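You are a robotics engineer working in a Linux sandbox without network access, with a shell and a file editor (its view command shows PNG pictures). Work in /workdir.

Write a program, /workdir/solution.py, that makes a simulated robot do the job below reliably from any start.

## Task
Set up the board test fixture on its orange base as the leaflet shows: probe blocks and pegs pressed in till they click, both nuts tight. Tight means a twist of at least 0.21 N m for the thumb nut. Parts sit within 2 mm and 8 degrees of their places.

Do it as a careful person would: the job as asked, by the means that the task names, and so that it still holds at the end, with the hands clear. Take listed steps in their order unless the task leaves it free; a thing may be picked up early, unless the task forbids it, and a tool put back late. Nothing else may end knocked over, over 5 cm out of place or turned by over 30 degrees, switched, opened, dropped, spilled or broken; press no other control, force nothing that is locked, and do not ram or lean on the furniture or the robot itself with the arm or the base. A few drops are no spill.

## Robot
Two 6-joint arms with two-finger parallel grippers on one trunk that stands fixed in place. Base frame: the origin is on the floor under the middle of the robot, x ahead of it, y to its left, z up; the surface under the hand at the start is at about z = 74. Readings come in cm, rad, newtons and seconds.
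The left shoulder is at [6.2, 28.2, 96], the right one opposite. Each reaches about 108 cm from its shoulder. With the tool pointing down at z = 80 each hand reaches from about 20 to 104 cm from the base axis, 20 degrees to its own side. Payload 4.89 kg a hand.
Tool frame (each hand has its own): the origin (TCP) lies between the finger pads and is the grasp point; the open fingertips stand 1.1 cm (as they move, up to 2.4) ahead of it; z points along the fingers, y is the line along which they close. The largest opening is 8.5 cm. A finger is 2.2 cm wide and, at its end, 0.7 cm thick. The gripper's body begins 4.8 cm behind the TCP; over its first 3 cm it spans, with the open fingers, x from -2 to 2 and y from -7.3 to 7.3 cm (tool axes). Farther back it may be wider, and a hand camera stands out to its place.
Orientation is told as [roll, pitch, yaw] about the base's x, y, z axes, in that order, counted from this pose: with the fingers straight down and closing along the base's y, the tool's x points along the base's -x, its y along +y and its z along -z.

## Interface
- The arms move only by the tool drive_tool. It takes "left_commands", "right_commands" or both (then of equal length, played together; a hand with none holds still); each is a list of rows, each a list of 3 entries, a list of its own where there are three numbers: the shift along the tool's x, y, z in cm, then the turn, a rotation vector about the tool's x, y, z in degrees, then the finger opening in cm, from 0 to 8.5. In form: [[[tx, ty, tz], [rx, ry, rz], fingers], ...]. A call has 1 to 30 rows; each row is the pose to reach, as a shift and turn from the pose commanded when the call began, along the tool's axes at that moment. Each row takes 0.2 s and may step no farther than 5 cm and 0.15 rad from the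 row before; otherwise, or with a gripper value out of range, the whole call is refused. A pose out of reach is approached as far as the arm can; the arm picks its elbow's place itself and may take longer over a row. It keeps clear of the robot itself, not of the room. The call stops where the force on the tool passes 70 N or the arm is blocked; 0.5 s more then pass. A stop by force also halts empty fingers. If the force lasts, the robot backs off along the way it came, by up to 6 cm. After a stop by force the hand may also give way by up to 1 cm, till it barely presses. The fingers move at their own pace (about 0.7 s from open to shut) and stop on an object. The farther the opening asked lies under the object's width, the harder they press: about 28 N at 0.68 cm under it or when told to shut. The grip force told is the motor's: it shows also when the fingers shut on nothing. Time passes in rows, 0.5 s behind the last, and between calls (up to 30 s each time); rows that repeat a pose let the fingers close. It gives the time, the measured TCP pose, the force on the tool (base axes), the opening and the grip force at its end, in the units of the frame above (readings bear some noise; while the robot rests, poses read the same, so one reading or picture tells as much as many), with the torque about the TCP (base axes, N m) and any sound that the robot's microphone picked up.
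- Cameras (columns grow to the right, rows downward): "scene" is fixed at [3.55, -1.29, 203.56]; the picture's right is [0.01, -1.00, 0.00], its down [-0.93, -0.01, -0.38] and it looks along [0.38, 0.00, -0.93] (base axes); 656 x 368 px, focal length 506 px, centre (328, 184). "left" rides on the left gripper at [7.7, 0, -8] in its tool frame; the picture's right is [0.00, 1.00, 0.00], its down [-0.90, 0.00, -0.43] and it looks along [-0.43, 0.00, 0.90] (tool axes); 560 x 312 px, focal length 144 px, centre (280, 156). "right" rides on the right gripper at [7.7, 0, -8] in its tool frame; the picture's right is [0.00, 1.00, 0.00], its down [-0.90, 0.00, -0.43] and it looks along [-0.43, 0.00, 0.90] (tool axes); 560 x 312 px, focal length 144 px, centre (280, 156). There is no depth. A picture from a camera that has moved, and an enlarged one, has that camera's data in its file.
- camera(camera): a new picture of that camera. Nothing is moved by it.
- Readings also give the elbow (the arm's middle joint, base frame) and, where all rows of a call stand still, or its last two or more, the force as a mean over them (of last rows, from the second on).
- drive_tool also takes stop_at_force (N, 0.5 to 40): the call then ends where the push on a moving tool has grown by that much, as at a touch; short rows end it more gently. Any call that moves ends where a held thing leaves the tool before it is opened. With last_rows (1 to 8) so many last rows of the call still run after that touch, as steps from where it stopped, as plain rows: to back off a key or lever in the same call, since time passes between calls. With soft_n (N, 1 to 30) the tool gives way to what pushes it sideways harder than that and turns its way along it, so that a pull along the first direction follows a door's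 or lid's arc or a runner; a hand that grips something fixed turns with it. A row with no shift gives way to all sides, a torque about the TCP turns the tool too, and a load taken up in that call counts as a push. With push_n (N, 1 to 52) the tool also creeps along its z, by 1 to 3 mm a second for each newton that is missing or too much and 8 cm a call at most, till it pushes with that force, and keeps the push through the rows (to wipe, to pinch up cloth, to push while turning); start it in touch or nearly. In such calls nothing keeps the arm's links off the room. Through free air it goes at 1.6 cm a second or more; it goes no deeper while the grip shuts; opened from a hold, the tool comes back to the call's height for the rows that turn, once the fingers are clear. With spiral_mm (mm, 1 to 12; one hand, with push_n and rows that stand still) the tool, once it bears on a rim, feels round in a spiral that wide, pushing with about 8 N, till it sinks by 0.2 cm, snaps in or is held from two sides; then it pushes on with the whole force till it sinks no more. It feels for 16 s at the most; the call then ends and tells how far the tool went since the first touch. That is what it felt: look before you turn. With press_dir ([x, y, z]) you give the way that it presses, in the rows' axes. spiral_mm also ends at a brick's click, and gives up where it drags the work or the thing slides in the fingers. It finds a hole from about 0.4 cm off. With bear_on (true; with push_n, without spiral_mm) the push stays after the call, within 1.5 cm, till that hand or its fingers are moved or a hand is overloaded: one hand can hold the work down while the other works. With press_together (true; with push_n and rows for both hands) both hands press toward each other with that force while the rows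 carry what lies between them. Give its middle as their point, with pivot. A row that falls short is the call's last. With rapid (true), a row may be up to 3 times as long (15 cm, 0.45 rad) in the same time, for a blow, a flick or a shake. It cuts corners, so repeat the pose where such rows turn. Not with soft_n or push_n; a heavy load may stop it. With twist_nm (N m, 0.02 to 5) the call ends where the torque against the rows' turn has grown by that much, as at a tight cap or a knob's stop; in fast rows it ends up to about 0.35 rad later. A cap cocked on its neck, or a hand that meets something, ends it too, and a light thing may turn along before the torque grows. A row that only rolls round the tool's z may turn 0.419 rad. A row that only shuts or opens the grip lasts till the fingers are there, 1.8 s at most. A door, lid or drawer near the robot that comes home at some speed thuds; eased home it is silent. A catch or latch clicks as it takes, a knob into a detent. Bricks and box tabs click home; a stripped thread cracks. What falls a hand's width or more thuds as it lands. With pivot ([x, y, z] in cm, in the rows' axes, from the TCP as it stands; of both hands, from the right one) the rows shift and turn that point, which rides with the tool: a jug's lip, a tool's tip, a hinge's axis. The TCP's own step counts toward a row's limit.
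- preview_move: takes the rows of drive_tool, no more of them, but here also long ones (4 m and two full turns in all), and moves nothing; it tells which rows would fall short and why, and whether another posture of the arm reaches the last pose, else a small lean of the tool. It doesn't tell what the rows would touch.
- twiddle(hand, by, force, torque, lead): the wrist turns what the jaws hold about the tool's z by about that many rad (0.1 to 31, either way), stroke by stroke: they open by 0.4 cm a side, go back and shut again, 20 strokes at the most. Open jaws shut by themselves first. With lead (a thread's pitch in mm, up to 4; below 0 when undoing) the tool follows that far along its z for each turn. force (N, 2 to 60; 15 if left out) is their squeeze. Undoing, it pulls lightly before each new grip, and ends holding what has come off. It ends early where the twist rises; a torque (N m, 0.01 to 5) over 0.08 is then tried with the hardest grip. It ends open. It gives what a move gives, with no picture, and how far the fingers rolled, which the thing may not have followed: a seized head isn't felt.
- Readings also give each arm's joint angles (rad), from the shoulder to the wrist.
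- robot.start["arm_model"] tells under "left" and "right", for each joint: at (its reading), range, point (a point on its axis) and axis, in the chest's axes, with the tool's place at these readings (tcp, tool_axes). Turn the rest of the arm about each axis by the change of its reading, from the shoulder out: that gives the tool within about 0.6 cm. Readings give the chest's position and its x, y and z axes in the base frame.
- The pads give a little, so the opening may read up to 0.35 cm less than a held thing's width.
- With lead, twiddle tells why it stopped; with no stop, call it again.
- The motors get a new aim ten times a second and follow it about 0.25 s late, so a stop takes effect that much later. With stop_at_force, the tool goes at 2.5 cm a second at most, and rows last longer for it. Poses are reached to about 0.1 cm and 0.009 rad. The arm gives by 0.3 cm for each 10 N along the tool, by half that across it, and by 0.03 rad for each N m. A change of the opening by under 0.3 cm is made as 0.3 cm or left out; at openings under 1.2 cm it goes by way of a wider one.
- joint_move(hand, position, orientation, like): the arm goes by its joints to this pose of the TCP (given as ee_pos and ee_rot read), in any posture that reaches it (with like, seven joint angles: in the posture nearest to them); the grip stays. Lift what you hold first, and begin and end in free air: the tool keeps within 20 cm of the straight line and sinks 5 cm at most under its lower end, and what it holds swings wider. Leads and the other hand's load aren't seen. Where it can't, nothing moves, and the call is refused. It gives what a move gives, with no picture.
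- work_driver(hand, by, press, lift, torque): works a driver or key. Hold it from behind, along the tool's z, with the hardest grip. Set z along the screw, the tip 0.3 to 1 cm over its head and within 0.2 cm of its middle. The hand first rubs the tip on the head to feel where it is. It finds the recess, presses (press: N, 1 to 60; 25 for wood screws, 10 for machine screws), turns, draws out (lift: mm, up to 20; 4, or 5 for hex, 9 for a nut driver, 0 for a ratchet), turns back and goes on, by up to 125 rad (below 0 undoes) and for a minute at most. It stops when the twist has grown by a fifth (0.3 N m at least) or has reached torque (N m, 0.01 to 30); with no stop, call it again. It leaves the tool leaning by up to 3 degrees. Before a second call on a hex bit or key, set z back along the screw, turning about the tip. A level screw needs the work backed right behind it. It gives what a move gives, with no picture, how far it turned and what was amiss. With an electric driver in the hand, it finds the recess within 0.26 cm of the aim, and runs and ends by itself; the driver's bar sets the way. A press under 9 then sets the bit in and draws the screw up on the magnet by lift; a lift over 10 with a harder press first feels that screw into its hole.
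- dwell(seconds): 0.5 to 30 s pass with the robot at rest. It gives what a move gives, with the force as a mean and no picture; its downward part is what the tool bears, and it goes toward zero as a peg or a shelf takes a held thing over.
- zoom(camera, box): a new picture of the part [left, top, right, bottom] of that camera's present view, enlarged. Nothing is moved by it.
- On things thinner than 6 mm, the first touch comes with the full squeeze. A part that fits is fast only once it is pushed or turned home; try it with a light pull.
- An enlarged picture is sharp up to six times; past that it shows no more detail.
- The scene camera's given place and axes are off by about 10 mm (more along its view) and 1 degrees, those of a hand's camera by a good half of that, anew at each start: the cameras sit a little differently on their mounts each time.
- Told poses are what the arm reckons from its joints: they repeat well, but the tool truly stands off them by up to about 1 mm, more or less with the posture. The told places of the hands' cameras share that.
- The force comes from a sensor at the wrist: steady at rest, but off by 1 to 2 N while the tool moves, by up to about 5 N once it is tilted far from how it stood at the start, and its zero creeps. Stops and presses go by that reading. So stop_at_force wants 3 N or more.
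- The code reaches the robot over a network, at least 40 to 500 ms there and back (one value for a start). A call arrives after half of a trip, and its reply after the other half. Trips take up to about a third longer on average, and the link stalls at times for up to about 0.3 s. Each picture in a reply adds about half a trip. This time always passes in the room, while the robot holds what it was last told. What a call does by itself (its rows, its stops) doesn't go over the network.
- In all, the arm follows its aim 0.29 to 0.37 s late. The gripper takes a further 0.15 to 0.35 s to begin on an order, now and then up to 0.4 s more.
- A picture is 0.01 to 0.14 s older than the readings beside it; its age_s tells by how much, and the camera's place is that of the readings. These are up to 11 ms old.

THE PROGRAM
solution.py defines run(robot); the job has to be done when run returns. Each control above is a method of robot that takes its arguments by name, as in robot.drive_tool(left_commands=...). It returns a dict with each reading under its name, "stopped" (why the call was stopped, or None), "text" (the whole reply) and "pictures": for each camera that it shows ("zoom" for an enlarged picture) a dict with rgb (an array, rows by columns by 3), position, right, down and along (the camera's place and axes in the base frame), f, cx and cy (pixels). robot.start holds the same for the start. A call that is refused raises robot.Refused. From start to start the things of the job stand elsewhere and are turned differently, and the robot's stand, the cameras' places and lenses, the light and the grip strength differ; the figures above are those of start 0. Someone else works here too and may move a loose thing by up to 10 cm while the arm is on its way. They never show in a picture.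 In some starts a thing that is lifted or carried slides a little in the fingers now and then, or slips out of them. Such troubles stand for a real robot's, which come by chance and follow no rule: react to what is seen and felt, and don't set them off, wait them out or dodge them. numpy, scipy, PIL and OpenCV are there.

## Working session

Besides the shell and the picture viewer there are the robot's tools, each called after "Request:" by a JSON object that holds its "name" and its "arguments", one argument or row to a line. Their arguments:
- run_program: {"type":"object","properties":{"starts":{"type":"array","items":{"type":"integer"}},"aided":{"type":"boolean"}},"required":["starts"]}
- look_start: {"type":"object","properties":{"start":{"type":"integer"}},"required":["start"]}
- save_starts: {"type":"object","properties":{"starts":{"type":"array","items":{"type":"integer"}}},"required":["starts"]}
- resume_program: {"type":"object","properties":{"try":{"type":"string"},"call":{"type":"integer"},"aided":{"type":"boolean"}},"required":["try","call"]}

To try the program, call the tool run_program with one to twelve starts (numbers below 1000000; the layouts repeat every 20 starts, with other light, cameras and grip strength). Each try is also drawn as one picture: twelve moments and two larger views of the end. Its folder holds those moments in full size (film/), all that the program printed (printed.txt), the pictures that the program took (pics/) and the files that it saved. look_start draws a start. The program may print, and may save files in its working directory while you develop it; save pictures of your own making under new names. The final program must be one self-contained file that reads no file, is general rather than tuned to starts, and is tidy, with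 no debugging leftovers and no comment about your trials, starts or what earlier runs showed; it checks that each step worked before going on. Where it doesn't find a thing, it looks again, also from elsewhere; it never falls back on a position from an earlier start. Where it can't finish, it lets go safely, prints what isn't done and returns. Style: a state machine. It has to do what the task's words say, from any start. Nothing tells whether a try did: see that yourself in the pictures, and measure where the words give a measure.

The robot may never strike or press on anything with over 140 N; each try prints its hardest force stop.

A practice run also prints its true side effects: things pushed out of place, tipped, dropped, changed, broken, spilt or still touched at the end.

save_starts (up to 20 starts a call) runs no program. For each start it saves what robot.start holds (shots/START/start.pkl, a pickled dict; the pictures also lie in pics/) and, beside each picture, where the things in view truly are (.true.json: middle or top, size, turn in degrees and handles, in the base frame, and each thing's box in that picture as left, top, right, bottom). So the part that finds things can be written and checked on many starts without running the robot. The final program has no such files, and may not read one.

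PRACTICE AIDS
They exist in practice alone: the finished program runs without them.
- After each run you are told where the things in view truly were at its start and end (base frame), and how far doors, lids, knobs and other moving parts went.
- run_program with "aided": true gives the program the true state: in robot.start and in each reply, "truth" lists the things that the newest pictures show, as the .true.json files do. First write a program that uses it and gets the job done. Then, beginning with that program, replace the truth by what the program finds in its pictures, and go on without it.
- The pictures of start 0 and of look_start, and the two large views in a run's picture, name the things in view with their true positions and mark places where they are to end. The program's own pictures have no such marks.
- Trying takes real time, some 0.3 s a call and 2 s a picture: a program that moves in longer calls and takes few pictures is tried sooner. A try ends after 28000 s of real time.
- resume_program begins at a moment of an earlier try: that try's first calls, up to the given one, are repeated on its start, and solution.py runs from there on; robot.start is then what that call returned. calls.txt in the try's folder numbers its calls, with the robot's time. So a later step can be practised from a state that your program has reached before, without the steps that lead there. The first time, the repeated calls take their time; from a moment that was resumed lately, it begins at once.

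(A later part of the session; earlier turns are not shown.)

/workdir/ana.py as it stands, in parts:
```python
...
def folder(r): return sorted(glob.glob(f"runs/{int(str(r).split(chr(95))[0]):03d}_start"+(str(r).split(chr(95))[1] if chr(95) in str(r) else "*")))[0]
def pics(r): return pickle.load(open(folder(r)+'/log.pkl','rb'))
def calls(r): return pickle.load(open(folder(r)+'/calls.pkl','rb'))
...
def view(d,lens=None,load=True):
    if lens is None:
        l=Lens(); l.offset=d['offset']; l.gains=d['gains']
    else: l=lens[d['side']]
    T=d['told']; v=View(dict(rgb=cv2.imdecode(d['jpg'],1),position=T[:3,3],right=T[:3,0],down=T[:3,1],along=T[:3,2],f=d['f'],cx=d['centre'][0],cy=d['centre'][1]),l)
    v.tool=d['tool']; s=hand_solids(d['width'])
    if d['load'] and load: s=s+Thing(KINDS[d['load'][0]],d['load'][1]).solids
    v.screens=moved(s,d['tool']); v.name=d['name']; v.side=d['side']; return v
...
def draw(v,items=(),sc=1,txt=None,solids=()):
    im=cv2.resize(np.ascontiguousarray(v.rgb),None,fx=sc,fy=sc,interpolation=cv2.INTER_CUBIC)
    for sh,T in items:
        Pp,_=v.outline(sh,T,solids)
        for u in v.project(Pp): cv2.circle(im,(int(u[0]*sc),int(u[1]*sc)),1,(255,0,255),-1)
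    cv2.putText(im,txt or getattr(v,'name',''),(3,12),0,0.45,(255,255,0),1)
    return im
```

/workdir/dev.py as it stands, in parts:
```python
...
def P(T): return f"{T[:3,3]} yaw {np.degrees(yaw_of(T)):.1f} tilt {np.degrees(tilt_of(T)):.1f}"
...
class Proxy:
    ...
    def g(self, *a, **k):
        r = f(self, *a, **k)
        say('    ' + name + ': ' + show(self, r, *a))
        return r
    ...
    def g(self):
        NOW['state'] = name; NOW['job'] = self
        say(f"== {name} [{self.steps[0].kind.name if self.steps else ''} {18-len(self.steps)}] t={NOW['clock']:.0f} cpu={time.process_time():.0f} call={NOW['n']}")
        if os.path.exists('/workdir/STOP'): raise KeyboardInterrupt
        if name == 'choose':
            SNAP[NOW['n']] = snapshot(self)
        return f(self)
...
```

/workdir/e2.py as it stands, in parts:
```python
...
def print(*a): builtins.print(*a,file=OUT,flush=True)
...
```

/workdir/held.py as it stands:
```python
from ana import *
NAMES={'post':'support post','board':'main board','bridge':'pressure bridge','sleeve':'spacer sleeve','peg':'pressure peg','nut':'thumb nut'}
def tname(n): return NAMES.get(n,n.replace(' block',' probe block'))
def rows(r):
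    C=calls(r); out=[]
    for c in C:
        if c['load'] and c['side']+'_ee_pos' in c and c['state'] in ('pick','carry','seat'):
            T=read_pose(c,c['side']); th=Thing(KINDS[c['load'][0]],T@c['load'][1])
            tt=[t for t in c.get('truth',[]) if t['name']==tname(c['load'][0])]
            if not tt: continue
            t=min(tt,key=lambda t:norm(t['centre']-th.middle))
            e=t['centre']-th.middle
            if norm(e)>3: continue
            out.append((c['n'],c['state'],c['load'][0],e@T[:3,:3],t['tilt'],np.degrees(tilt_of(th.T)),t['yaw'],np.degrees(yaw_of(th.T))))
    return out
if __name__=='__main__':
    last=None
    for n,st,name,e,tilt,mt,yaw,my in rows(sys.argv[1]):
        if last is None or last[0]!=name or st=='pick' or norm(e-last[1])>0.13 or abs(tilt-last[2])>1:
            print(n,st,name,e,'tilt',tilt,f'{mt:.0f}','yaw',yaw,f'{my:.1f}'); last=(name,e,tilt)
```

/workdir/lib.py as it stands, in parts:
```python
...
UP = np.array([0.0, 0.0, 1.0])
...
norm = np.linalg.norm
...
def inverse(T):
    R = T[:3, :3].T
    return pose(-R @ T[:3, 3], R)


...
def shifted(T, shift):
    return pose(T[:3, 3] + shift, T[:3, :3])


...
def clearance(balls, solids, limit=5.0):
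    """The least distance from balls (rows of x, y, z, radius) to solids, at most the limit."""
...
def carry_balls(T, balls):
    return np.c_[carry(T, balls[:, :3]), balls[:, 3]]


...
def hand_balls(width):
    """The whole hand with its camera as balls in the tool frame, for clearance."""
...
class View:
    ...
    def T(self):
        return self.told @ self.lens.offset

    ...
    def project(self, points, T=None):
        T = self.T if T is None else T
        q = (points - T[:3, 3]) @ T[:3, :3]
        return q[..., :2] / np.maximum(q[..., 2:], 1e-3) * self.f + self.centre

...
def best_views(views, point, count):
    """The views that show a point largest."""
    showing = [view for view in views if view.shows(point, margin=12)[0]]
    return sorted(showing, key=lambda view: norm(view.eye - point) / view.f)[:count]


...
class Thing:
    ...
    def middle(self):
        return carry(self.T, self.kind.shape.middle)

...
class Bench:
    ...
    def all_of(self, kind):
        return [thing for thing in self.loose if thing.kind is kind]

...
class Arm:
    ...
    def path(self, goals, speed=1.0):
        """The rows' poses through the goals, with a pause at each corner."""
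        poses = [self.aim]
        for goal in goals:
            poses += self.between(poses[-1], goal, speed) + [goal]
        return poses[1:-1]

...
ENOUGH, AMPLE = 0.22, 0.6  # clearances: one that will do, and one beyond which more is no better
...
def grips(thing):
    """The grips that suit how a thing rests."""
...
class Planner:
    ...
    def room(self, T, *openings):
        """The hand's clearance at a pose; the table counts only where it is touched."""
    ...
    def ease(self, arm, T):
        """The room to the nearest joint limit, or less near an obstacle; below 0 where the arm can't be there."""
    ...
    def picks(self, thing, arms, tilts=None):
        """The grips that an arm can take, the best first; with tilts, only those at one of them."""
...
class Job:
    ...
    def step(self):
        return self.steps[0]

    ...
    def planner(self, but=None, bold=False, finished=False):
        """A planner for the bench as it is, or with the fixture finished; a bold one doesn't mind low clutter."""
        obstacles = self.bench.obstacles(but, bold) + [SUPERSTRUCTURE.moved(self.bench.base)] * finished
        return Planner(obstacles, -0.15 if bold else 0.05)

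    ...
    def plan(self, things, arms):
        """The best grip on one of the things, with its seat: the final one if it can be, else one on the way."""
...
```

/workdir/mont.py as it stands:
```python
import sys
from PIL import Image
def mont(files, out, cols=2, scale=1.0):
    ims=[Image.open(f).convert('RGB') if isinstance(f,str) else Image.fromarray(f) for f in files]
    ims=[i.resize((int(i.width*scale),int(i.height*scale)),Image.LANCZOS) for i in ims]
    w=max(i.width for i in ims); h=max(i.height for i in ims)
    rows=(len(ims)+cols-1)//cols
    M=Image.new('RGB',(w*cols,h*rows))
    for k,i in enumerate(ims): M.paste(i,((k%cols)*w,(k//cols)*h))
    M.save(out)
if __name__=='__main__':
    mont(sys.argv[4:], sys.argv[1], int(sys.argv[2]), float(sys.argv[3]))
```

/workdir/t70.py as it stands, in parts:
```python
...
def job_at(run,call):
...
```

```bash
cd /workdir && cat t70.py dev.py hook_drop.py ana.py; cat drops.sh story.sh summ.sh
```

```text
from ana import *
def job_at(run,call):
    f=folder(run); S=pickle.load(open(f+'/snap.pkl','rb')); k=max(n for n in S if n<=call); s=S[k]
    class F: start=pickle.load(open(f+'/start.pkl','rb'))
    j=Job(F); j.tell=print
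    for a,(off,g),(aim,op) in zip(j.arms,s['lens'],s['aims']): a.lens.offset,a.lens.gains=off,g; a.T=a.aim=aim; a.opening=a.width=op
    b=j.bench=Bench(pose((*(s['chart']+(36,48)),77.2))); b.base=s['base']
    b.fitted=[Thing(KINDS[n],T) for n,T in s['fitted']]; b.loose=[Thing(KINDS[n],T,sc) for n,T,sc in s['loose']]
    b.tall,b.low=([Solid(T,h) for T,h in s['clutter'] if (h[2]>LOW_CLUTTER)==q] for q in (True,False)); b.free_spots=s['free']; b.rests=[Solid(T,h) for T,h in s.get('rests',[])]
    j.steps=j.steps[len(j.steps)-s['steps']:]; return j

import pickle, builtins, os, time, traceback
OUT = open("log.txt", "w")
np.set_printoptions(precision=2, suppress=True, linewidth=200)
def say(*a): builtins.print(*a, file=OUT, flush=True)
def P(T): return f"{T[:3,3]} yaw {np.degrees(yaw_of(T)):.1f} tilt {np.degrees(tilt_of(T)):.1f}"
LOG, CALLS, NOW = [], [], dict(state='', job=None, n=0, clock=0.0, limit=(1500, 2600))
SKIP = ('left', 'right', 'chest', 'clock')
class Proxy:
    def __init__(self, robot):
        self._r = robot; self.start = robot.start; self.Refused = robot.Refused
    def __getattr__(self, name):
        f = getattr(self._r, name)
        def call(**kw):
            NOW['n'] += 1
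            if NOW['n'] > NOW['limit'][0] or NOW['clock'] > NOW['limit'][1]: raise KeyboardInterrupt
            r = f(**kw)
            job = NOW['job']; side = job.arm.side if job else 'left'
            NOW['clock'] = r.get('clock', NOW['clock'])
            rec = {k: v for k, v in r.items() if k not in ('pictures',)}
            rec.update(n=NOW['n'], name=name, state=NOW['state'], side=side,
                       load=(job.arm.load.kind.name, job.arm.load.T.copy()) if job and job.arm.load else None)
            CALLS.append(rec)
            if name not in ('camera', 'zoom') and side + '_ee_pos' in r:
                extra = '|'.join(l for l in r['text'].split('\n') if l and not l.startswith(SKIP) and not l.startswith('truth'))
                extra = extra.replace('the commanded pose is now the measured one', '').replace("the commanded pose now lies on the row's line, as far along as the tool got", '').replace('the force on the tool changed by as much as was asked', 'force')
                opts = {k: v for k, v in kw.items() if not k.endswith('_commands') and k != 'press_dir'}
                rows = max([len(v) for k, v in kw.items() if k.endswith('_commands')] + [0])
                say(f"      #{NOW['n']} {name} {rows} {opts or ''} t={r['clock']:.0f} {side[0]} p={np.array(r[side+'_ee_pos'])} F={np.round(r[side+'_wrist_force'],1)} Mz={r[side+'_ft_torque'][2]:.2f} w={r[side+'_width']:.2f} g={r[side+'_grasp_force']:.0f} {extra[:300]}")
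            return r
        return call
_look = Arm.look
def look(self, *a, **k):
    v = _look(self, *a, **k)
    job = NOW['job']
    LOG.append(dict(name=NOW['state'], n=NOW['n'], side=self.side, jpg=cv2.imencode('.png', v.rgb)[1], told=v.told, f=v.f, centre=v.centre, tool=v.tool,
                    width=self.width, load=(self.load.kind.name, self.load.T.copy()) if self.load else None, offset=self.lens.offset.copy(), gains=self.lens.gains.copy(),
                    step=job.steps[0].kind.name if job.steps else '', base=job.bench.base.copy() if job.bench else None,
                    fitted=[(t.kind.name, t.T.copy()) for t in job.bench.fitted] if job.bench else [],
                    loose=[(t.kind.name, t.T.copy()) for t in job.bench.loose] if job.bench else []))
    say(f"      #{NOW['n']} pic {len(LOG)-1} {self.side}")
    return v
Arm.look = look
def traced(cls, name, show):
    f = getattr(cls, name)
    def g(self, *a, **k):
        r = f(self, *a, **k)
        say('    ' + name + ': ' + show(self, r, *a))
        return r
    setattr(cls, name, g)
traced(Bench, 'refit', lambda b, r, t, v: f"{r} {t.kind.name} {P(t.T)} score {t.score:.2f}")
traced(Bench, 'misfit', lambda b, r, t, v: f"{r} {t.kind.name} {P(t.T)} score {t.score:.2f}")
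traced(Bench, 'follow_base', lambda b, r, *a: f"{r} {P(b.base)}")
traced(Bench, 'take_stock', lambda b, r, *a: ''.join(f"\n        {t.kind.name} {P(t.T)} {t.score:.2f}" for t in b.loose))
traced(Job, 'plan', lambda j, r, *a: f"{r}" + (f" {j.grip.arm.side} {j.grip.thing.kind.name} at {j.grip.thing.middle} tilt {np.degrees(j.grip.tilt):.0f} w {j.grip.width} open {j.grip.opening:.1f} cost {j.grip.cost:.2f} final {j.seat_aim.final} {j.seat_aim.T[:3,3]}" if r else ''))
def wrap_state(name):
    f = getattr(Job, name)
    def g(self):
        NOW['state'] = name; NOW['job'] = self
        say(f"== {name} [{self.steps[0].kind.name if self.steps else ''} {18-len(self.steps)}] t={NOW['clock']:.0f} cpu={time.process_time():.0f} call={NOW['n']}")
        if os.path.exists('/workdir/STOP'): raise KeyboardInterrupt
        if name == 'choose':
            SNAP[NOW['n']] = snapshot(self)
        return f(self)
    setattr(Job, name, g)
SNAP = {}
def snapshot(job):
    b = job.bench
    return dict(base=b.base, fitted=[(t.kind.name, t.T) for t in b.fitted], loose=[(t.kind.name, t.T, t.score) for t in b.loose],
                clutter=[(s.T, s.half) for s in b.tall + b.low], free=b.free_spots, rests=[(s.T, s.half) for s in b.rests], steps=len(job.steps),
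                lens=[(a.lens.offset, a.lens.gains) for a in job.arms], aims=[(a.aim, a.opening) for a in job.arms], chart=b.chart.low)
for _s in State:
    if _s is not State.DONE: wrap_state(_s.name.lower())
import sys
def _tell(self, text):
    say('!! ' + text)
    e = sys.exc_info()[1]
    if e is not None and not isinstance(e, Trouble): say(traceback.format_exc())
Job.tell = _tell
KINDS = {k.name: k for k in [BASE_KIND, TRAY_KIND, PLATE_KIND, POST_KIND, BOARD_KIND, SLEEVE_KIND, BRIDGE_KIND, NUT_KIND, PEG_KIND, *BLOCK_KINDS.values()]}
def restore(robot, folder, call, s):
    snap_ = pickle.load(open(f'/workdir/runs/{folder}/snap.pkl', 'rb'))[call]
    proxy = Proxy(robot); now = robot.dwell(seconds=0.5)
    proxy.start = pickle.load(open(f'/workdir/runs/{folder}/start.pkl', 'rb'))
    job = Job(proxy)
    for a, (off, gains), (aim, op) in zip(job.arms, snap_['lens'], snap_['aims']):
        a.lens.offset, a.lens.gains = off, gains
        a.note(now); a.aim, a.opening = aim, op
    b = job.bench = Bench(pose((*(snap_["chart"] + (36, 48)), 77.2))); b.base = snap_['base']
    b.fitted = [Thing(KINDS[n], T) for n, T in snap_['fitted']]
    b.loose = [Thing(KINDS[n], T, sc) for n, T, sc in snap_['loose']]
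    b.tall, b.low = ([Solid(T, h) for T, h in snap_["clutter"] if (h[2] > LOW_CLUTTER) == k] for k in (True, False)); b.free_spots = snap_["free"]; b.rests = [Solid(T, h) for T, h in snap_.get("rests", [])]
    job.steps = job.steps[len(job.steps) - snap_['steps']:]; job.surveys = 1
    NOW['n'] = call + 1
    return job, proxy
def run(robot):
    try:
        if os.path.exists('/workdir/RESUME'):
            folder, call = open('/workdir/RESUME').read().split()[:2]
            job, proxy = restore(robot, folder, int(call), 0)
            first = State.CHOOSE
        else:
            proxy = Proxy(robot); job = Job(proxy); first = State.CALIBRATE
        pickle.dump(proxy.start, open('start.pkl', 'wb'))
        NOW['job'] = job
        if os.path.exists('/workdir/hook.py'): exec(open('/workdir/hook.py').read(), globals())
        job.run(first)
        say('END left', len(job.steps), 'clock', NOW['clock'])
    except BaseException:
        say(traceback.format_exc())
    finally:
        pickle.dump(LOG, open('log.pkl', 'wb')); pickle.dump(CALLS, open('calls.pkl', 'wb')); pickle.dump(SNAP, open('snap.pkl', 'wb'))
import random
MOST_STATES, MOST_MISHAPS = 1200, 200
THREAD = 0.0
NOW["limit"] = (2000, 2800)
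rng = random.Random(os.getcwd() + str(time.time()))
DROP = dict(call=None, done=set(), row=None)
def _tighten(self):
    if self.arm.load: self.let_go()
    self.step.tight = True
    return State.CHECK
Job.tighten = _tighten
_carry, _drive, _rows = Job.carry, Arm.drive, Arm.rows
def _c(self):
    k = len(self.steps)
    if k not in DROP['done'] and self.seat_aim.final and rng.random() < DROP_SHARE.get(self.step.kind.name.split()[-1], 0):
        DROP['call'] = 0 if rng.random() < 0.7 else 1
    if self.seat_aim.final: DROP['done'].add(k)
    try: return _carry(self)
    finally: DROP['call'] = None
def _d(self, poses, opening=None, **o):
    if DROP['call'] is not None and self.load:
        if DROP['call'] == 0:
            DROP['call'] = None
            k = rng.randrange(len(poses) // 4, len(poses))
            poses = (poses + [poses[-1]] * 3)[:k + 3][:30]
            DROP['row'] = min(k, len(poses) - 3)
            _drive(self, poses); DROP['row'] = None
            say(f"$$ DROP {self.load.kind.name} near {self.T[:3,3]}")
            self.grip(0)
            raise Trouble('dropped on purpose')
        DROP['call'] -= 1
    return _drive(self, poses, opening, **o)
def _r(self, poses, opening):
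    rows = _rows(self, poses, opening)
    if DROP['row'] is not None:
        for r in rows[DROP['row']:]: r[2] = min(8.5, self.width + 2.0)
    return rows
Job.carry, Arm.drive, Arm.rows = _c, _d, _r
def _af(self, state):
    self.step.failures += 1
    if self.step.failures > 5 and not self.arm.load and (self.step.clicks or self.step.kind is NUT_KIND):
        say(f"$$ GAVE UP {self.step.kind.name}")
        self.steps.pop(0)
        return State.CHOOSE
    return state
Job.after_failure = _af
import sys,pickle,glob,numpy as np,cv2
from lib import *
from mont import mont
np.set_printoptions(precision=2,suppress=True,linewidth=190)
KINDS = {k.name: k for k in [BASE_KIND, TRAY_KIND, PLATE_KIND, POST_KIND, BOARD_KIND, SLEEVE_KIND, BRIDGE_KIND, NUT_KIND, PEG_KIND, *BLOCK_KINDS.values()]}
def folder(r): return sorted(glob.glob(f"runs/{int(str(r).split(chr(95))[0]):03d}_start"+(str(r).split(chr(95))[1] if chr(95) in str(r) else "*")))[0]
def pics(r): return pickle.load(open(folder(r)+'/log.pkl','rb'))
def calls(r): return pickle.load(open(folder(r)+'/calls.pkl','rb'))
def P(T): return f"{T[:3,3]} yaw {np.degrees(yaw_of(T)):.1f} tilt {np.degrees(tilt_of(T)):.1f}"
def view(d,lens=None,load=True):
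    if lens is None:
        l=Lens(); l.offset=d['offset']; l.gains=d['gains']
    else: l=lens[d['side']]
    T=d['told']; v=View(dict(rgb=cv2.imdecode(d['jpg'],1),position=T[:3,3],right=T[:3,0],down=T[:3,1],along=T[:3,2],f=d['f'],cx=d['centre'][0],cy=d['centre'][1]),l)
    v.tool=d['tool']; s=hand_solids(d['width'])
    if d['load'] and load: s=s+Thing(KINDS[d['load'][0]],d['load'][1]).solids
    v.screens=moved(s,d['tool']); v.name=d['name']; v.side=d['side']; return v
def bench(d):
    b=Bench(d['base']); b.fitted=[Thing(KINDS[n],T) for n,T in d['fitted']]; b.loose=[Thing(KINDS[n],T) for n,T in d['loose']]; return b
def draw(v,items=(),sc=1,txt=None,solids=()):
    im=cv2.resize(np.ascontiguousarray(v.rgb),None,fx=sc,fy=sc,interpolation=cv2.INTER_CUBIC)
    for sh,T in items:
        Pp,_=v.outline(sh,T,solids)
        for u in v.project(Pp): cv2.circle(im,(int(u[0]*sc),int(u[1]*sc)),1,(255,0,255),-1)
    cv2.putText(im,txt or getattr(v,'name',''),(3,12),0,0.45,(255,255,0),1)
    return im
for d in runs/$1_*; do echo "##### $d"; grep -E '^(!!|\$\$|END|Traceback)|Error' $d/log.txt | grep -v "dropped on purpose" | sed 's/; looking again.//; s/ *the commanded pose is now the measured one//; s/the held thing left the tool/LEFT/' | cut -c1-130 | uniq -c | sed 's/^ *1 //; s/^ *//' | head -${2:-40}; done
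# story.sh RUN_START from_call to_call : decisions only
awk -v a=$2 -v b=$3 '/^ +#[0-9]+ /{n=substr($1,2)+0} n>=a && n<=b' runs/0${1%_*}_start${1#*_}/log.txt | grep -E "^(!!|\\$\\$|    (plan|refit|misfit)|        ${4:-post})|spiral|stopped|drive_tool 1  .* g=[1-9]" | grep -v "on purpose" | sed 's/the left tool went since the first touch//; s/the right tool went since the first touch//; s/ tilt 90.0//; s/ Mz=[-0-9.]*//; s/{[^}]*}//; s/  */ /g' | cut -c1-150 | uniq
for d in runs/$1_*; do echo "##### $d"; grep -E '^(!!|END|Traceback|== (survey|recover|finish))|Error' $d/log.txt | cut -c1-170 | head -${2:-14}; done
```

```bash
cd /workdir && mv hook.py hook_stress.py && export OMP_NUM_THREADS=1 && cat > t97.py <<'EOF'
from t70 import *
import time
def tr(run,call):
    C=calls(run); 
    return None
for run,call in [('30_121',258),('30_128',381),('30_135',169),('30_129',305),('30_130',342),('30_138',361)]:
    j=job_at(run,call); b=j.bench
    print('#####',run,call,j.step.kind.name,18-len(j.steps),'base',P(b.base))
    for th in b.all_of(j.step.kind):
        loc=inverse(b.base)@th.T
        t=time.time()
        out=[]
        for lr in (ENOUGH,0.05,-0.15):
            pl=j.planner(th,bold=lr<0)
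            pk=[g for g in pl.picks(th,j.arms) if g.room>=lr]
            out.append((len(pk), sorted({round(np.degrees(g.tilt)) for g in pk})))
        print('  ',P(th.T),'local',loc[:3,3],'yaw',round(np.degrees(math.atan2(loc[1,2],loc[0,2]))),'score %.2f'%th.score,out,'%.1fs'%(time.time()-t))
EOF
python t97.py
```

```text
##### 30_121 258 post 5 base [68.79  2.97 77.2 ] yaw -90.0 tilt 0.0
   [66.31  5.76 77.85] yaw -36.0 tilt 90.0 local [-2.8  -2.48  0.65] yaw -126 score 0.64 [(0, []), (0, []), (0, [])] 0.3s
   [58.06 25.73 78.02] yaw 91.8 tilt 0.0 local [-22.76 -10.73   0.82] yaw 0 score 0.64 [(23, [0]), (23, [0]), (23, [0])] 0.2s
   [71.86 26.16 78.02] yaw 91.8 tilt 0.0 local [-23.2    3.06   0.82] yaw 0 score 0.63 [(23, [0]), (23, [0]), (23, [0])] 0.2s
##### 30_128 381 post 6 base [71.27  2.6  77.2 ] yaw -179.7 tilt 0.0
   [76.86  8.84 77.85] yaw 112.4 tilt 90.0 local [-5.62 -6.22  0.65] yaw 112 score 0.76 [(0, []), (0, []), (0, [])] 0.3s
   [71.98 23.62 78.02] yaw 89.6 tilt 0.0 local [ -0.81 -21.02   0.82] yaw 0 score 0.61 [(23, [0]), (23, [0]), (23, [0])] 0.2s
##### 30_135 169 post 4 base [66.02  1.44 77.2 ] yaw -147.3 tilt 0.0
   [70.79  5.98 77.85] yaw -157.5 tilt 90.0 local [-6.47 -1.24  0.65] yaw 170 score 0.61 [(0, []), (0, []), (0, [])] 0.2s
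   [52.27 26.32 78.02] yaw 91.6 tilt 0.0 local [ -1.89 -28.37   0.82] yaw 0 score 0.61 [(23, [0]), (23, [0]), (23, [0])] 0.2s
   [56.86 26.46 78.02] yaw 91.6 tilt 0.0 local [ -5.83 -26.     0.82] yaw 0 score 0.60 [(23, [0]), (23, [0]), (23, [0])] 0.2s
   [66.07 26.74 78.02] yaw 91.6 tilt 0.0 local [-13.72 -21.26   0.82] yaw 0 score 0.59 [(23, [0]), (23, [0]), (23, [0])] 0.2s
##### 30_129 305 post 7 base [53.72  2.96 77.2 ] yaw -90.0 tilt 0.0
   [53.54 15.35 74.65] yaw 12.7 tilt 90.0 local [-12.39  -0.18  -2.55] yaw -77 score 0.45 [(0, []), (0, []), (0, [])] 0.2s
##### 30_130 342 post 7 base [54.59  5.34 77.2 ] yaw 81.2 tilt 0.0
   [47.28  7.05 74.65] yaw -104.3 tilt 90.0 local [ 0.58  7.48 -2.55] yaw -6 score 0.43 [(0, []), (0, []), (0, [])] 0.3s
##### 30_138 361 post 7 base [68.66 -1.99 77.2 ] yaw -89.9 tilt 0.0
   [59.84  0.9  74.65] yaw -117.8 tilt 90.0 local [-2.91 -8.82 -2.55] yaw 152 score 0.52 [(0, []), (0, []), (0, [])] 0.2s
```

```bash
cd /workdir && cat sh.py; bash drops.sh 030 14 | cut -c1-110 | head -150
```

```text
import sys,pickle,glob,numpy as np,cv2
from mont import mont
from ana import folder; run=folder(sys.argv[1])
LOG=pickle.load(open(run+'/log.pkl','rb'))
cols=int(sys.argv[2]); sc=float(sys.argv[3])
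sel=sys.argv[4:]
ims=[]
for k,d in enumerate(LOG):
    if not sel or str(k) in sel or d['name'] in sel or any('-' in s and s[0].isdigit() and int(s.split('-')[0])<=k<=int(s.split('-')[1]) for s in sel):
        im=np.ascontiguousarray(d['rgb'] if 'rgb' in d else cv2.imdecode(d['jpg'],1)).copy(); cv2.putText(im,f"{k} {d['name']}",(3,14),0,0.55,(255,255,0),1); ims.append(im)
print(len(LOG),len(ims)); mont(ims,'v/a.png',cols,sc)
##### runs/030_start120
$$ DROP post near [64.96 12.74 92.39]
$$ DROP nut near [56.17 -7.22 92.36]
$$ DROP nut near [ 63.79 -11.22  88.58]
!! The nut isn't home yet.
$$ DROP peg near [47.79 14.49 92.39]
END left 0 clock 1170.7
##### runs/030_start121
$$ DROP blue block near [63.78  1.2  92.48]
$$ DROP post near [63.71  4.66 92.41]
3 !! No post is within reach
4 !! The post is not where it was seen
END left 11 clock 1003.9
##### runs/030_start122
$$ DROP blue block near [62.92  0.7  92.39]
$$ DROP post near [66.78 -2.55 82.38]
$$ DROP post near [57.84  9.9  92.47]
$$ DROP sleeve near [69.67 -4.99 91.53]
$$ DROP sleeve near [ 59.69 -12.53  92.27]
$$ DROP nut near [61.78 -9.15 92.34]
$$ DROP peg near [55.55 -1.59 92.38]
!! No peg is within reach
2 !! The peg is not where it was seen
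2 !! No peg is within reach
$$ GAVE UP peg
END left 0 clock 1341.8
##### runs/030_start123
$$ DROP red block near [64.05 -1.26 92.4 ]
$$ DROP green block near [64.07 -1.25 92.32]
$$ DROP post near [60.04  9.33 92.42]
$$ DROP post near [56.11 -3.84 82.22]
!! The post is not where it was seen
!! carry: the right arm was stopped: stopped in row 5 (right hand): LEFT;
!! The post is not where it was seen
!! No post is in sight
$$ DROP bridge near [64.27  4.71 92.37]
7 !! No bridge is within reach
END left 7 clock 1652.2
##### runs/030_start124
$$ DROP post near [65.18 17.67 92.42]
$$ DROP board near [68.73 -2.14 92.37]
!! The board isn't in its place; looking for it.
3 !! No board is within reach
END left 10 clock 643.3
##### runs/030_start125
$$ DROP post near [59.5   6.89 92.5 ]
$$ DROP board near [ 71.33 -17.83  92.32]
$$ DROP peg near [54.68 12.16 92.54]
END left 0 clock 985.8
##### runs/030_start128
$$ DROP red block near [71.21 11.36 92.41]
$$ DROP green block near [72.56 12.38 92.36]
$$ DROP post near [74.76 15.51 92.49]
!! carry: the left arm was stopped: stopped in row 6 (left hand): LEFT;
$$ DROP post near [73.03  7.55 92.46]
2 !! No post is within reach
!! The post is not where it was seen
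!! No post is within reach
2 !! The post is not where it was seen
!! No post is within reach
!! The post is not where it was seen
END left 11 clock 1202.2
##### runs/030_start129
$$ DROP green block near [48.4  14.45 92.4 ]
$$ DROP post near [48.6  10.13 92.37]
!! No post is within reach
!! The post is not where it was seen
!! No post is in sight
!! No post is within reach
4 !! The post is not where it was seen
END left 11 clock 941.0
##### runs/030_start130
$$ DROP blue block near [53.9   6.58 82.05]
!! The blue block isn't in its place; looking for it.
$$ DROP post near [59.72  4.1  92.34]
$$ DROP post near [49.86  7.82 92.42]
!! No post is within reach
!! No post is in sight
2 !! The post is not where it was seen
!! No post is in sight
2 !! The post is not where it was seen
END left 11 clock 942.9
##### runs/030_start135
$$ DROP post near [69.98  6.44 92.38]
!! The post isn't in its place; looking for it.
2 !! No post is within reach
2 !! The post is not where it was seen
!! No post is within reach
!! The post is not where it was seen
END left 14 clock 688.4
##### runs/030_start136
$$ DROP post near [49.19  3.32 92.46]
$$ DROP bridge near [ 46.23 -13.4   92.33]
$$ DROP nut near [ 63.82 -10.36  92.31]
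END left 0 clock 957.7
##### runs/030_start138
$$ DROP green block near [63.6  -3.89 92.39]
$$ DROP post near [69.9  16.22 92.37]
$$ DROP post near [63.5  -3.83 92.42]
!! The post is not where it was seen
!! No post is within reach
6 !! The post is not where it was seen
END left 11 clock 983.7
```

```bash
cd /workdir && export OMP_NUM_THREADS=1 && cat > t98.py <<'EOF'
from t70 import *
from mont import mont
ims=[]
for run,call in [('30_121',258),('30_128',381),('30_135',169),('30_129',305),('30_130',342),('30_138',361),('30_123',None),('30_124',None),('30_122',None)]:
    if call is None:
        import re
        L=open(folder(run)+'/log.txt').read().split('\n'); i=[k for k,l in enumerate(L) if 'within reach' in l][0]
        call=int(re.search(r'call=(\d+)',[l for l in L[:i] if l.startswith('== choose')][-1]).group(1)); print(run,call)
    j=job_at(run,call); b=j.bench
    th=[t for t in b.all_of(j.step.kind) if t.T[2,2]<0.5 or not t.kind.is_small][0]
    print(run,P(th.T),th.score)
    D=[d for d in pics(run) if d['name']=='survey' and d['n']<=call][-16:]
    vs=[view(d) for d in D]
    vs=best_views(vs,th.middle,2)
    for v in vs[:2]:
        u=v.project(th.middle[None])[0]; r=int(9*v.f/norm(v.eye-th.middle))
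        im=draw(v,[(th.kind.shape,th.T)] if v is vs[1] else [],sc=3,txt=' ')
        im=cv2.copyMakeBorder(im,600,600,600,600,0)
        c=im[int(u[1]*3+600-r*3):int(u[1]*3+600+r*3),int(u[0]*3+600-r*3):int(u[0]*3+600+r*3)]
        c=cv2.resize(c,(300,300)); cv2.putText(c,run,(3,14),0,0.5,(255,255,0),1); ims.append(c)
mont(ims,'v/a.png',6,1)
EOF
python t98.py
```

```text
30_121 [66.31  5.76 77.85] yaw -36.0 tilt 90.0 0.6371255397375575
30_128 [76.86  8.84 77.85] yaw 112.4 tilt 90.0 0.7647851787123365
30_135 [70.79  5.98 77.85] yaw -157.5 tilt 90.0 0.6073779730721942
30_129 [53.54 15.35 74.65] yaw 12.7 tilt 90.0 0.4491219014860922
30_130 [47.28  7.05 74.65] yaw -104.3 tilt 90.0 0.42688831337053307
30_138 [59.84  0.9  74.65] yaw -117.8 tilt 90.0 0.5246510125984116
30_123 642
30_123 [63.48  3.33 75.  ] yaw 0.1 tilt 0.0 0.9132801072140059
30_124 297
30_124 [81.82 -1.66 74.72] yaw -79.2 tilt 9.9 0.8779021116090616
30_122 632
30_122 [61.82 -6.65 80.67] yaw -5.1 tilt 83.0 0.3262534307323373
```

View /workdir/v/a.png

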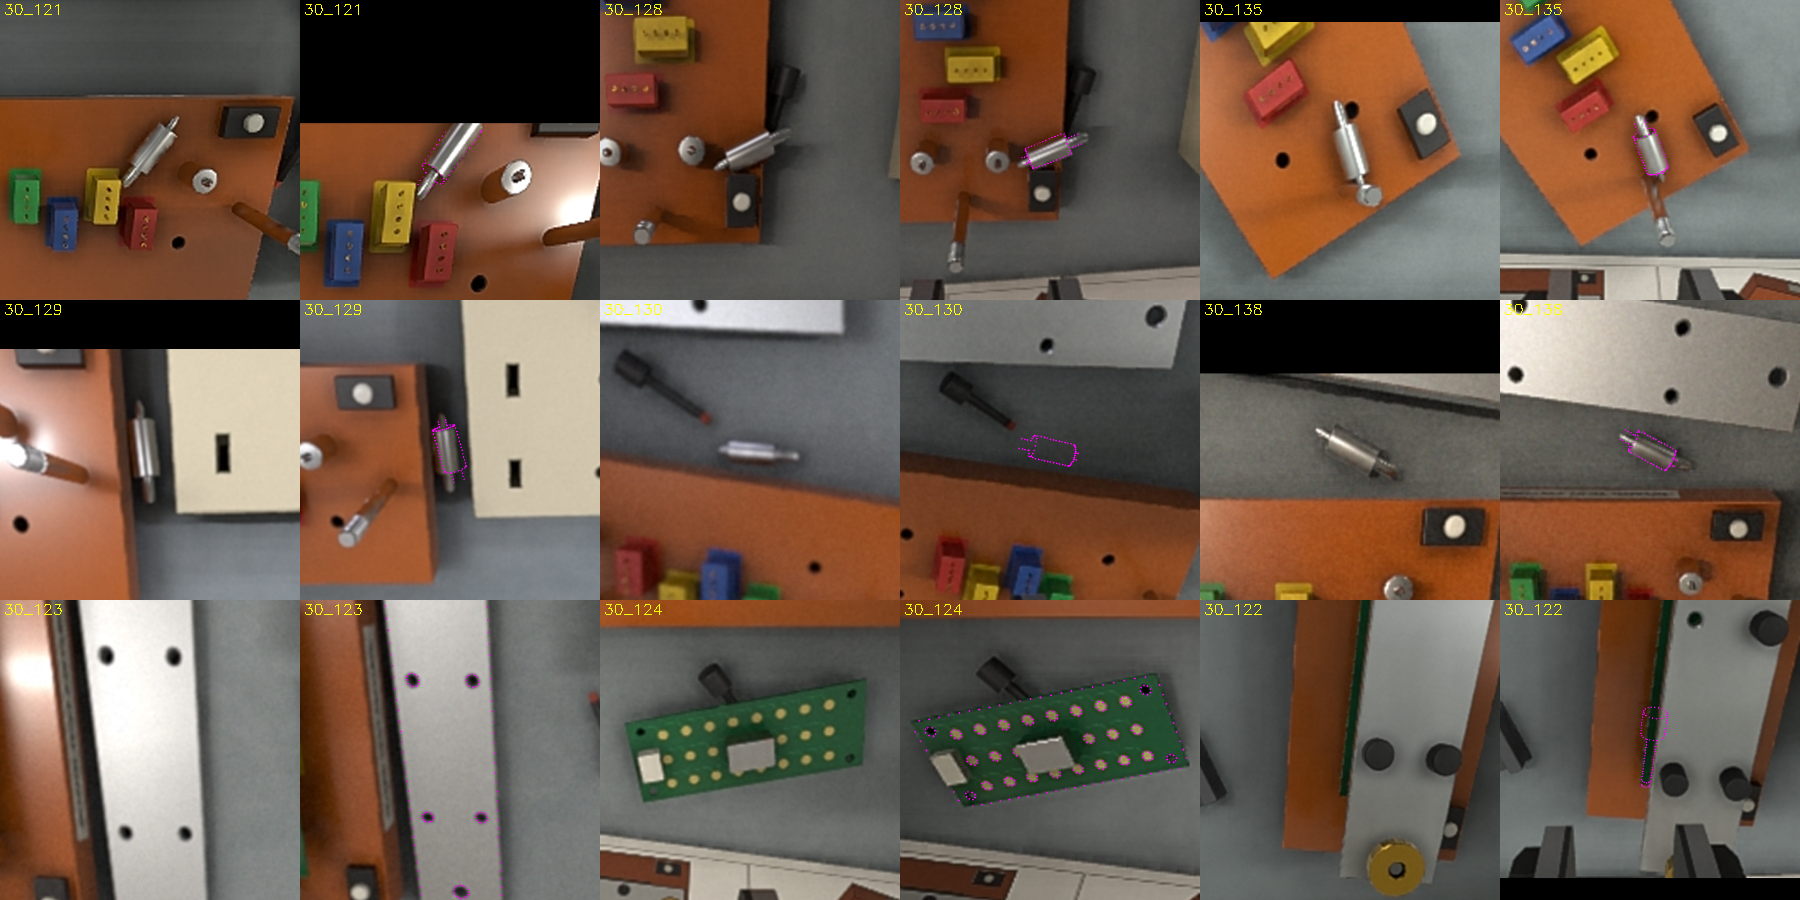

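```bash
cd /workdir && export OMP_NUM_THREADS=1 && cat > t99.py <<'EOF'
from t70 import *
for run,call in [('30_124',297),('30_123',642)]:
    j=job_at(run,call); b=j.bench
    th=b.all_of(j.step.kind)[0]; print(run,P(th.T),'base',P(b.base))
    for s in b.tall: print('tall',P(s.T),s.half)
    pl=j.planner(th,bold=True)
    for g in grips(th):
        print(P(g.tool),[round(pl.room(g.tool,g.width+p,g.width),2) for p in (2.2,1.2,.8)],[(round(pl.ease(a,g.tool),2),round(pl.ease(a,shifted(g.tool,9*UP)),2)) for a in j.arms])
        balls=carry_balls(g.tool,hand_balls(g.width+.8))
        print('   ',[(np.round(s.half,1),round(clearance(balls,[s]),2)) for s in pl.obstacles if clearance(balls,[s])<0.3])
    print(j.plan([th],j.arms))
EOF
python t99.py; bash story.sh 30_122 560 760 peg | head -40; python - <<'EOF'
import sys; sys.path.insert(0,'/workdir')
from ana import *
C=calls('30_122')
for c in C:
    if c['n'] in (600,631) or c is C[-1]:
        print(c['n'],[ (t.get('name'),t.get('middle') or t.get('top')) for t in c.get('truth',[]) if 'peg' in str(t.get('name'))])
EOF
```

```text
30_124 [81.82 -1.66 74.72] yaw -79.2 tilt 9.9 base [68.75 -2.08 77.2 ] yaw -90.0 tilt 0.0
tall [99.07 -2.68 87.19] yaw -8.4 tilt 28.0 [ 2.3 22.  16. ]
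tall [85.39 46.6  86.  ] yaw 0.0 tilt 0.0 [ 7.2   5.77 12.  ]
[82.28 -1.56 77.43] yaw 100.8 tilt 170.1 [0.6, 0.6, 0.6] [(np.float64(0.27), -1.0), (np.float64(0.35), -1.0)]
    []
[82.28 -1.56 77.43] yaw -79.2 tilt 170.1 [0.6, 0.6, 0.6] [(np.float64(0.27), -1.0), (np.float64(0.35), -1.0)]
    []
False
30_123 [63.48  3.33 75.  ] yaw 0.1 tilt 0.0 base [62.02 -6.19 77.2 ] yaw 178.1 tilt 0.0
tall [88.62  1.81 87.19] yaw 2.0 tilt 28.0 [ 2.3  22.15 16.  ]
tall [78.53 46.49 86.  ] yaw 0.0 tilt 0.0 [11.1   5.25 12.  ]
[63.48  3.33 76.15] yaw -179.9 tilt 180.0 [-1.52, -1.02, -0.82] [(0.35, 0.35), (0.35, 0.35)]
    [(array([11. ,  6. ,  1.6]), -0.82)]
[63.48  3.33 76.15] yaw 0.1 tilt 180.0 [-1.52, -1.02, -0.82] [(np.float64(0.26), np.float64(0.26)), (np.float64(0.35), np.float64(0.35))]
    [(array([11. ,  6. ,  1.6]), -0.82)]
False
 #561 drive_tool 1 t=973 r p=[58.16 -3.14 88.91] F=[ 0.8 -1.6 2.2] w=1.35 g=28 
 #562 drive_tool 21 t=978 r p=[58.28 -3.13 86.01] F=[ 1.3 -1.5 2.6] w=1.35 g=28 stopped in row 21 (right hand): force; 
 #564 drive_tool 1 t=980 r p=[58.29 -3.15 85.99] F=[ 0.7 -1.3 3.4] w=1.35 g=28 
 #568 drive_tool 1 t=987 r p=[56.5 -1.89 89.23] F=[ 0. -0.9 0.1] w=0.00 g=22 
 misfit: 0.1715081132203435 peg [56.46 -1.91 84.97] yaw 174.6 tilt 0.0 score 0.76
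 plan: True left peg at [40.55 12.53 74.56] tilt 105 w 1.4 open 2.6 cost 0.62 final False [ 51.75 -20.86 74.87]
 refit: True peg [41.63 10.26 74.87] yaw 114.0 tilt 83.0 score 0.68
 plan: True left peg at [40.63 12.53 74.56] tilt 105 w 1.4 open 2.6 cost 0.54 final False [ 51.75 -20.86 74.87]
 refit: True peg [41.6 10.26 74.87] yaw 114.0 tilt 83.0 score 0.65
 #581 drive_tool 1 t=1014 l p=[40.96 11.62 76.73] F=[0.9 0.8 0.4] w=1.41 g=28 
 #584 drive_tool 1 t=1020 l p=[ 51.65 -19.35 77.35] F=[0.8 0.5 0.3] w=1.41 g=28 
 #585 drive_tool 1 t=1021 l p=[ 51.83 -19.35 77.44] F=[ 0.3 0.5 -0.3] w=1.41 g=28 
 #586 drive_tool 1 t=1022 l p=[ 51.75 -19.44 77.43] F=[0.4 1. 0.2] w=1.41 g=28 
 #588 drive_tool 1 t=1025 l p=[ 51.73 -19.37 76.74] F=[-0.2 -0.4 1.6] w=1.41 g=28 
 plan: True right peg at [ 51.75 -18.38 74.56] tilt 45 w 1.4 open 2.6 cost 0.67 final True [56.19 -5.11 84.8 ]
 refit: True peg [ 51.66 -20.76 74.87] yaw 90.0 tilt 83.0 score 0.65
 plan: True right peg at [ 51.63 -18.28 74.56] tilt 45 w 1.4 open 2.6 cost 0.37 final True [56.19 -5.11 84.8 ]
 refit: True peg [ 51.53 -20.6 74.87] yaw 90.0 tilt 83.0 score 0.53
 #601 drive_tool 1 t=1049 r p=[ 51.51 -20.62 76.79] F=[ 1.4 -0.5 1.4] w=1.35 g=28 
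$$ DROP peg near [55.55 -1.59 92.38]
 #604 drive_tool 1 t=1056 r p=[55.51 -1.62 92.36] F=[-0.1 -0.7 -0.4] w=0.00 g=23 
 peg [61.82 -6.65 80.67] yaw -5.1 tilt 83.0 0.33
 plan: False
!! No peg is within reach; looking again.
 peg [ 90.61 -42.3 74.87] yaw 179.9 tilt 83.0 0.30
 plan: True right peg at [ 88.13 -42.3 74.56] tilt 180 w 5.05 open 7.2 cost 1.55 final False [ 60.54 -20.48 74.87]
 refit: False peg [ 90.61 -42.3 74.87] yaw 179.9 tilt 83.0 score 0.30
!! The peg is not where it was seen; looking again.
 peg [58.63 2.84 78.07] yaw -11.5 tilt 83.0 0.30
 plan: True left peg at [61.06 2.34 77.76] tilt 180 w 5.05 open 5.8 cost 3.59 final False [ 51.37 -18.38 74.87]
 refit: False peg [58.63 2.84 78.07] yaw -11.5 tilt 83.0 score 0.30
!! The peg is not where it was seen; looking again.
 peg [58.05 -6.32 80.67] yaw 173.6 tilt 83.0 0.32
 plan: False
!! No peg is within reach; looking again.
 peg [61.98 -6.33 80.67] yaw -171.0 tilt 83.0 0.28
 plan: False
!! No peg is within reach; looking again.
$$ GAVE UP peg
600 [('pressure peg', None), ('pressure peg', None), ('pressure peg', None)]
631 [('pressure peg', None), ('pressure peg', None), ('pressure peg', None)]
735 [('pressure peg', None), ('pressure peg', None), ('pressure peg', None)]
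```

```bash
cd /workdir && cat t76.py | head -40; ls runs | sed 's/_.*//' | uniq -c | tail -12; grep -l "DROP" runs/*/log.txt | wc -l; cat edit.py
```

```text
from t70 import *
from t41 import simulate
from t65 import D, stock
import time,os
D=[e for e in D if len(sys.argv)<3 or any(k in e['kind'] or k==e['run'] or k==f"{e['run']}:{e['n']}" for k in sys.argv[2].split(','))]
for e in D[int(sys.argv[1])::2]:
    run,call=e['run'],e['n']
    j=job_at(run,call); out=[]; t0=time.time()
    V,b,kind,counts=stock(e); fn=f'data/stock_{run}_{call}.pkl'; b.rests=j.bench.rests
    if os.path.exists(fn):
        l,b.base,b.tall,b.low,b.free_spots=pickle.load(open(fn,'rb')); b.loose=[Thing(KINDS[n],T,s) for n,T,s in l]
    else:
        b.take_stock(V,counts); pickle.dump(([(t.kind.name,t.T,t.score) for t in b.loose],b.base,b.tall,b.low,b.free_spots),open(fn,'wb'))
    j.bench=b; j.steps=leaflet_steps()[len(b.fitted):]; n=len(j.steps); k=j.step.kind; t0=time.time()
    print(run,call,k.name,[(t.middle.round(0).tolist(),round(np.degrees(tilt_of(t.T))),round(t.score,2)) for t in j.bench.all_of(k) if t.T[2,3]<77.8 or tilt_of(t.T)>.1],end=' ')
    j.tell=lambda t:None
    try: simulate(j,out,n-sum(s.kind is k for s in j.steps))
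    except IndexError: pass
    print('%.0fs'%(time.time()-t0),' '.join(out).replace(':0.60',''),flush=True)
      1 019
      6 020
      1 021
     12 022
     12 023
     12 024
      1 025
      1 026
      1 027
     12 028
     12 029
     12 030
24
def sub(path, old, new, count=1):
    path='/workdir/src/'+path.replace('src/','')
    s=open(path).read()
    assert old in s, (path, old)
    open(path,'w').write(s.replace(old,new,count))
def method(path, name, new):
    """replace a method (4-space indented def) or function by new text"""
    import re
    path='/workdir/src/'+path.replace('src/','')
    s=open(path).read()
    m=re.search(r'^( *)def '+name+r'\(', s, re.M); assert m, name
    ind=m.group(1); start=m.start()
    e=re.compile(r'\n(?=\n*(?: {0,%d}[^\s]))'%len(ind)).search(s, m.end())
    end=e.start() if e else len(s)
    while True:
        rest=s[end:].lstrip('\n')
        if s[end:end+2]=='\n\n' or not rest: break
        e=re.compile(r'\n(?=\n*(?: {0,%d}[^\s]))'%len(ind)).search(s, end+1); end=e.start() if e else len(s)
    new=new.strip('\n')
    open(path,'w').write(s[:start]+new+s[end:] if new else s[:start].rstrip('\n')+s[end:])
```

```bash
cd /workdir && cat t41.py; cat p41.sh; sed -n 1,25p t65.py; ls data | head -80 | tr '\n' ' '
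```

```text
from t25 import *
def job_for(s):
    class F: start=pickle.load(open(f'shots/{s}/start.pkl','rb'))
    j=Job(F); j.bench=bench(s); j.tell=lambda t:None; return j
def simulate(j,out,upto=0):
    B=j.bench
    while len(j.steps)>upto:
        st=j.step; k=st.kind
        r=j.choose()
        if r is not State.LOCATE:
            if st.failures==1: out.append('(bold)'); continue
            out.append(k.name+':FAIL'); B.loose.remove(B.all_of(k)[0])
        else:
            g=j.grip; kk=g.thing.kind
            if g.tilt or not j.seat_aim.final or g.room<.25: out.append(f"{kk.name[:3]}{g.arm.side[0].upper()}{np.degrees(g.tilt):.0f}{'' if g.tilt<3 else '/%.1f'%g.width}:{g.room:.2f}{'' if j.seat_aim.final else '>relay' if kk is k else '>EARLY'}")
            B.lift(g.thing); g.arm.T=j.seat_aim.T@g.G
            if not j.seat_aim.final:
                B.loose.append(Thing(kk,j.seat_aim.T)); st.relays+=1
                if st.relays<5: continue
        B.fitted.append(Thing(k,shifted(st.place,-THREAD*UP*(k is NUT_KIND)))); j.steps.pop(0)
if __name__=='__main__':
  for s in map(int,sys.argv[1:]):
    j=job_for(s); out=[]; t0=time.time(); simulate(j,out)
    print(s,'%.0fs'%(time.time()-t0),' '.join(out).replace(':0.60',''),flush=True)
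(OMP_NUM_THREADS=1 python t41.py 0 1 2 3 4 5 6 7 8 9 > /tmp/a.txt 2>&1 & OMP_NUM_THREADS=1 python t41.py 10 11 12 13 14 15 16 17 18 19 > /tmp/b.txt 2>&1; wait); cat /tmp/a.txt /tmp/b.txt
from ana import *
from held import tname
import time
D=pickle.load(open('data/drops.pkl','rb'))
COUNTS=collections.Counter(s.kind for s in leaflet_steps())
def stock(e):
    V=[view(d) for d in e['views']]; b=bench(e['views'][0]); kind=KINDS[e['kind']]
    counts=COUNTS-collections.Counter(t.kind for t in b.fitted)
    b.loose=[t for t in b.loose if t.kind in (TRAY_KIND,PLATE_KIND,BRIDGE_KIND,BOARD_KIND)]
    return V,b,kind,counts
if __name__=='__main__':
  D=[e for e in D if len(sys.argv)<3 or any(k in e['kind'] or k==e['run'] for k in sys.argv[2].split(','))]
  sel=D[int(sys.argv[1])::2] if sys.argv[1] in '01' else [e for e in D if f"{e['run']}:{e['n']}" in sys.argv[1:]]
  for e in sel:
    V,b,kind,counts=stock(e); t0=time.time()
    b.map_clutter(V); c=b.candidates(V,kind,counts[kind]); b.accept(c,counts)
    tr=[t for t in e['truth'] if t['name']==tname(kind.name) and not any(norm(carry(b.base,f.middle)-t['centre'])<.5 for f in b.fitted)]
    out=[]
    for th in b.all_of(kind):
        t=min(tr,key=lambda t:norm(t['centre']-th.middle)) if tr else None
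        ok=t is not None and norm(t['centre']-th.middle)<1.5
        if ok: tr=[x for x in tr if x is not t]
        out.append(f"{th.score:.2f}"+(f"(e{norm(t['centre']-th.middle):.1f} t{np.degrees(tilt_of(th.T)):.0f}/{t['tilt']})" if ok else f"?{th.middle.round(0)}"))
    rej=[t for t in c if not any(norm(o.middle-t.middle)<1.5 for o in b.all_of(kind))]; rej=max(rej,key=lambda t:t.score) if rej else None
    print(e['run'],e['n'],kind.name,'%.0fs'%(time.time()-t0),' '.join(out),'MISSED' if tr else '',[t['centre'] for t in tr] or '',rej and f"next {rej.score:.2f} {rej.middle.round(0)}",flush=True)
b0.pkl b1.pkl b10.pkl b11.pkl b12.pkl b13.pkl b14.pkl b15.pkl b16.pkl b17.pkl b18.pkl b19.pkl b2.pkl b3.pkl b4.pkl b5.pkl b6.pkl b7.pkl b8.pkl b9.pkl board0.pkl checks.pkl close.pkl col0.pkl col1.pkl drops.pkl s0.pkl s1.pkl s10.pkl s11.pkl s12.pkl s13.pkl s14.pkl s15.pkl s16.pkl s17.pkl s18.pkl s19.pkl s2.pkl s3.pkl s4.pkl s5.pkl s6.pkl s7.pkl s8.pkl s9.pkl stock_23_40_119.pkl stock_23_41_140.pkl stock_23_41_242.pkl stock_23_41_301.pkl stock_23_41_383.pkl stock_23_41_79.pkl stock_23_43_143.pkl stock_23_43_204.pkl stock_23_43_472.pkl stock_23_43_58.pkl stock_23_43_580.pkl stock_23_44_118.pkl stock_23_44_219.pkl stock_23_44_275.pkl stock_23_44_336.pkl stock_23_45_257.pkl stock_23_45_312.pkl stock_23_45_468.pkl stock_23_45_541.pkl stock_23_45_58.pkl stock_23_46_171.pkl stock_23_46_337.pkl stock_23_46_398.pkl stock_23_46_462.pkl stock_23_46_59.pkl stock_23_49_188.pkl stock_23_49_270.pkl stock_23_49_79.pkl stock_23_54_59.pkl 
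```

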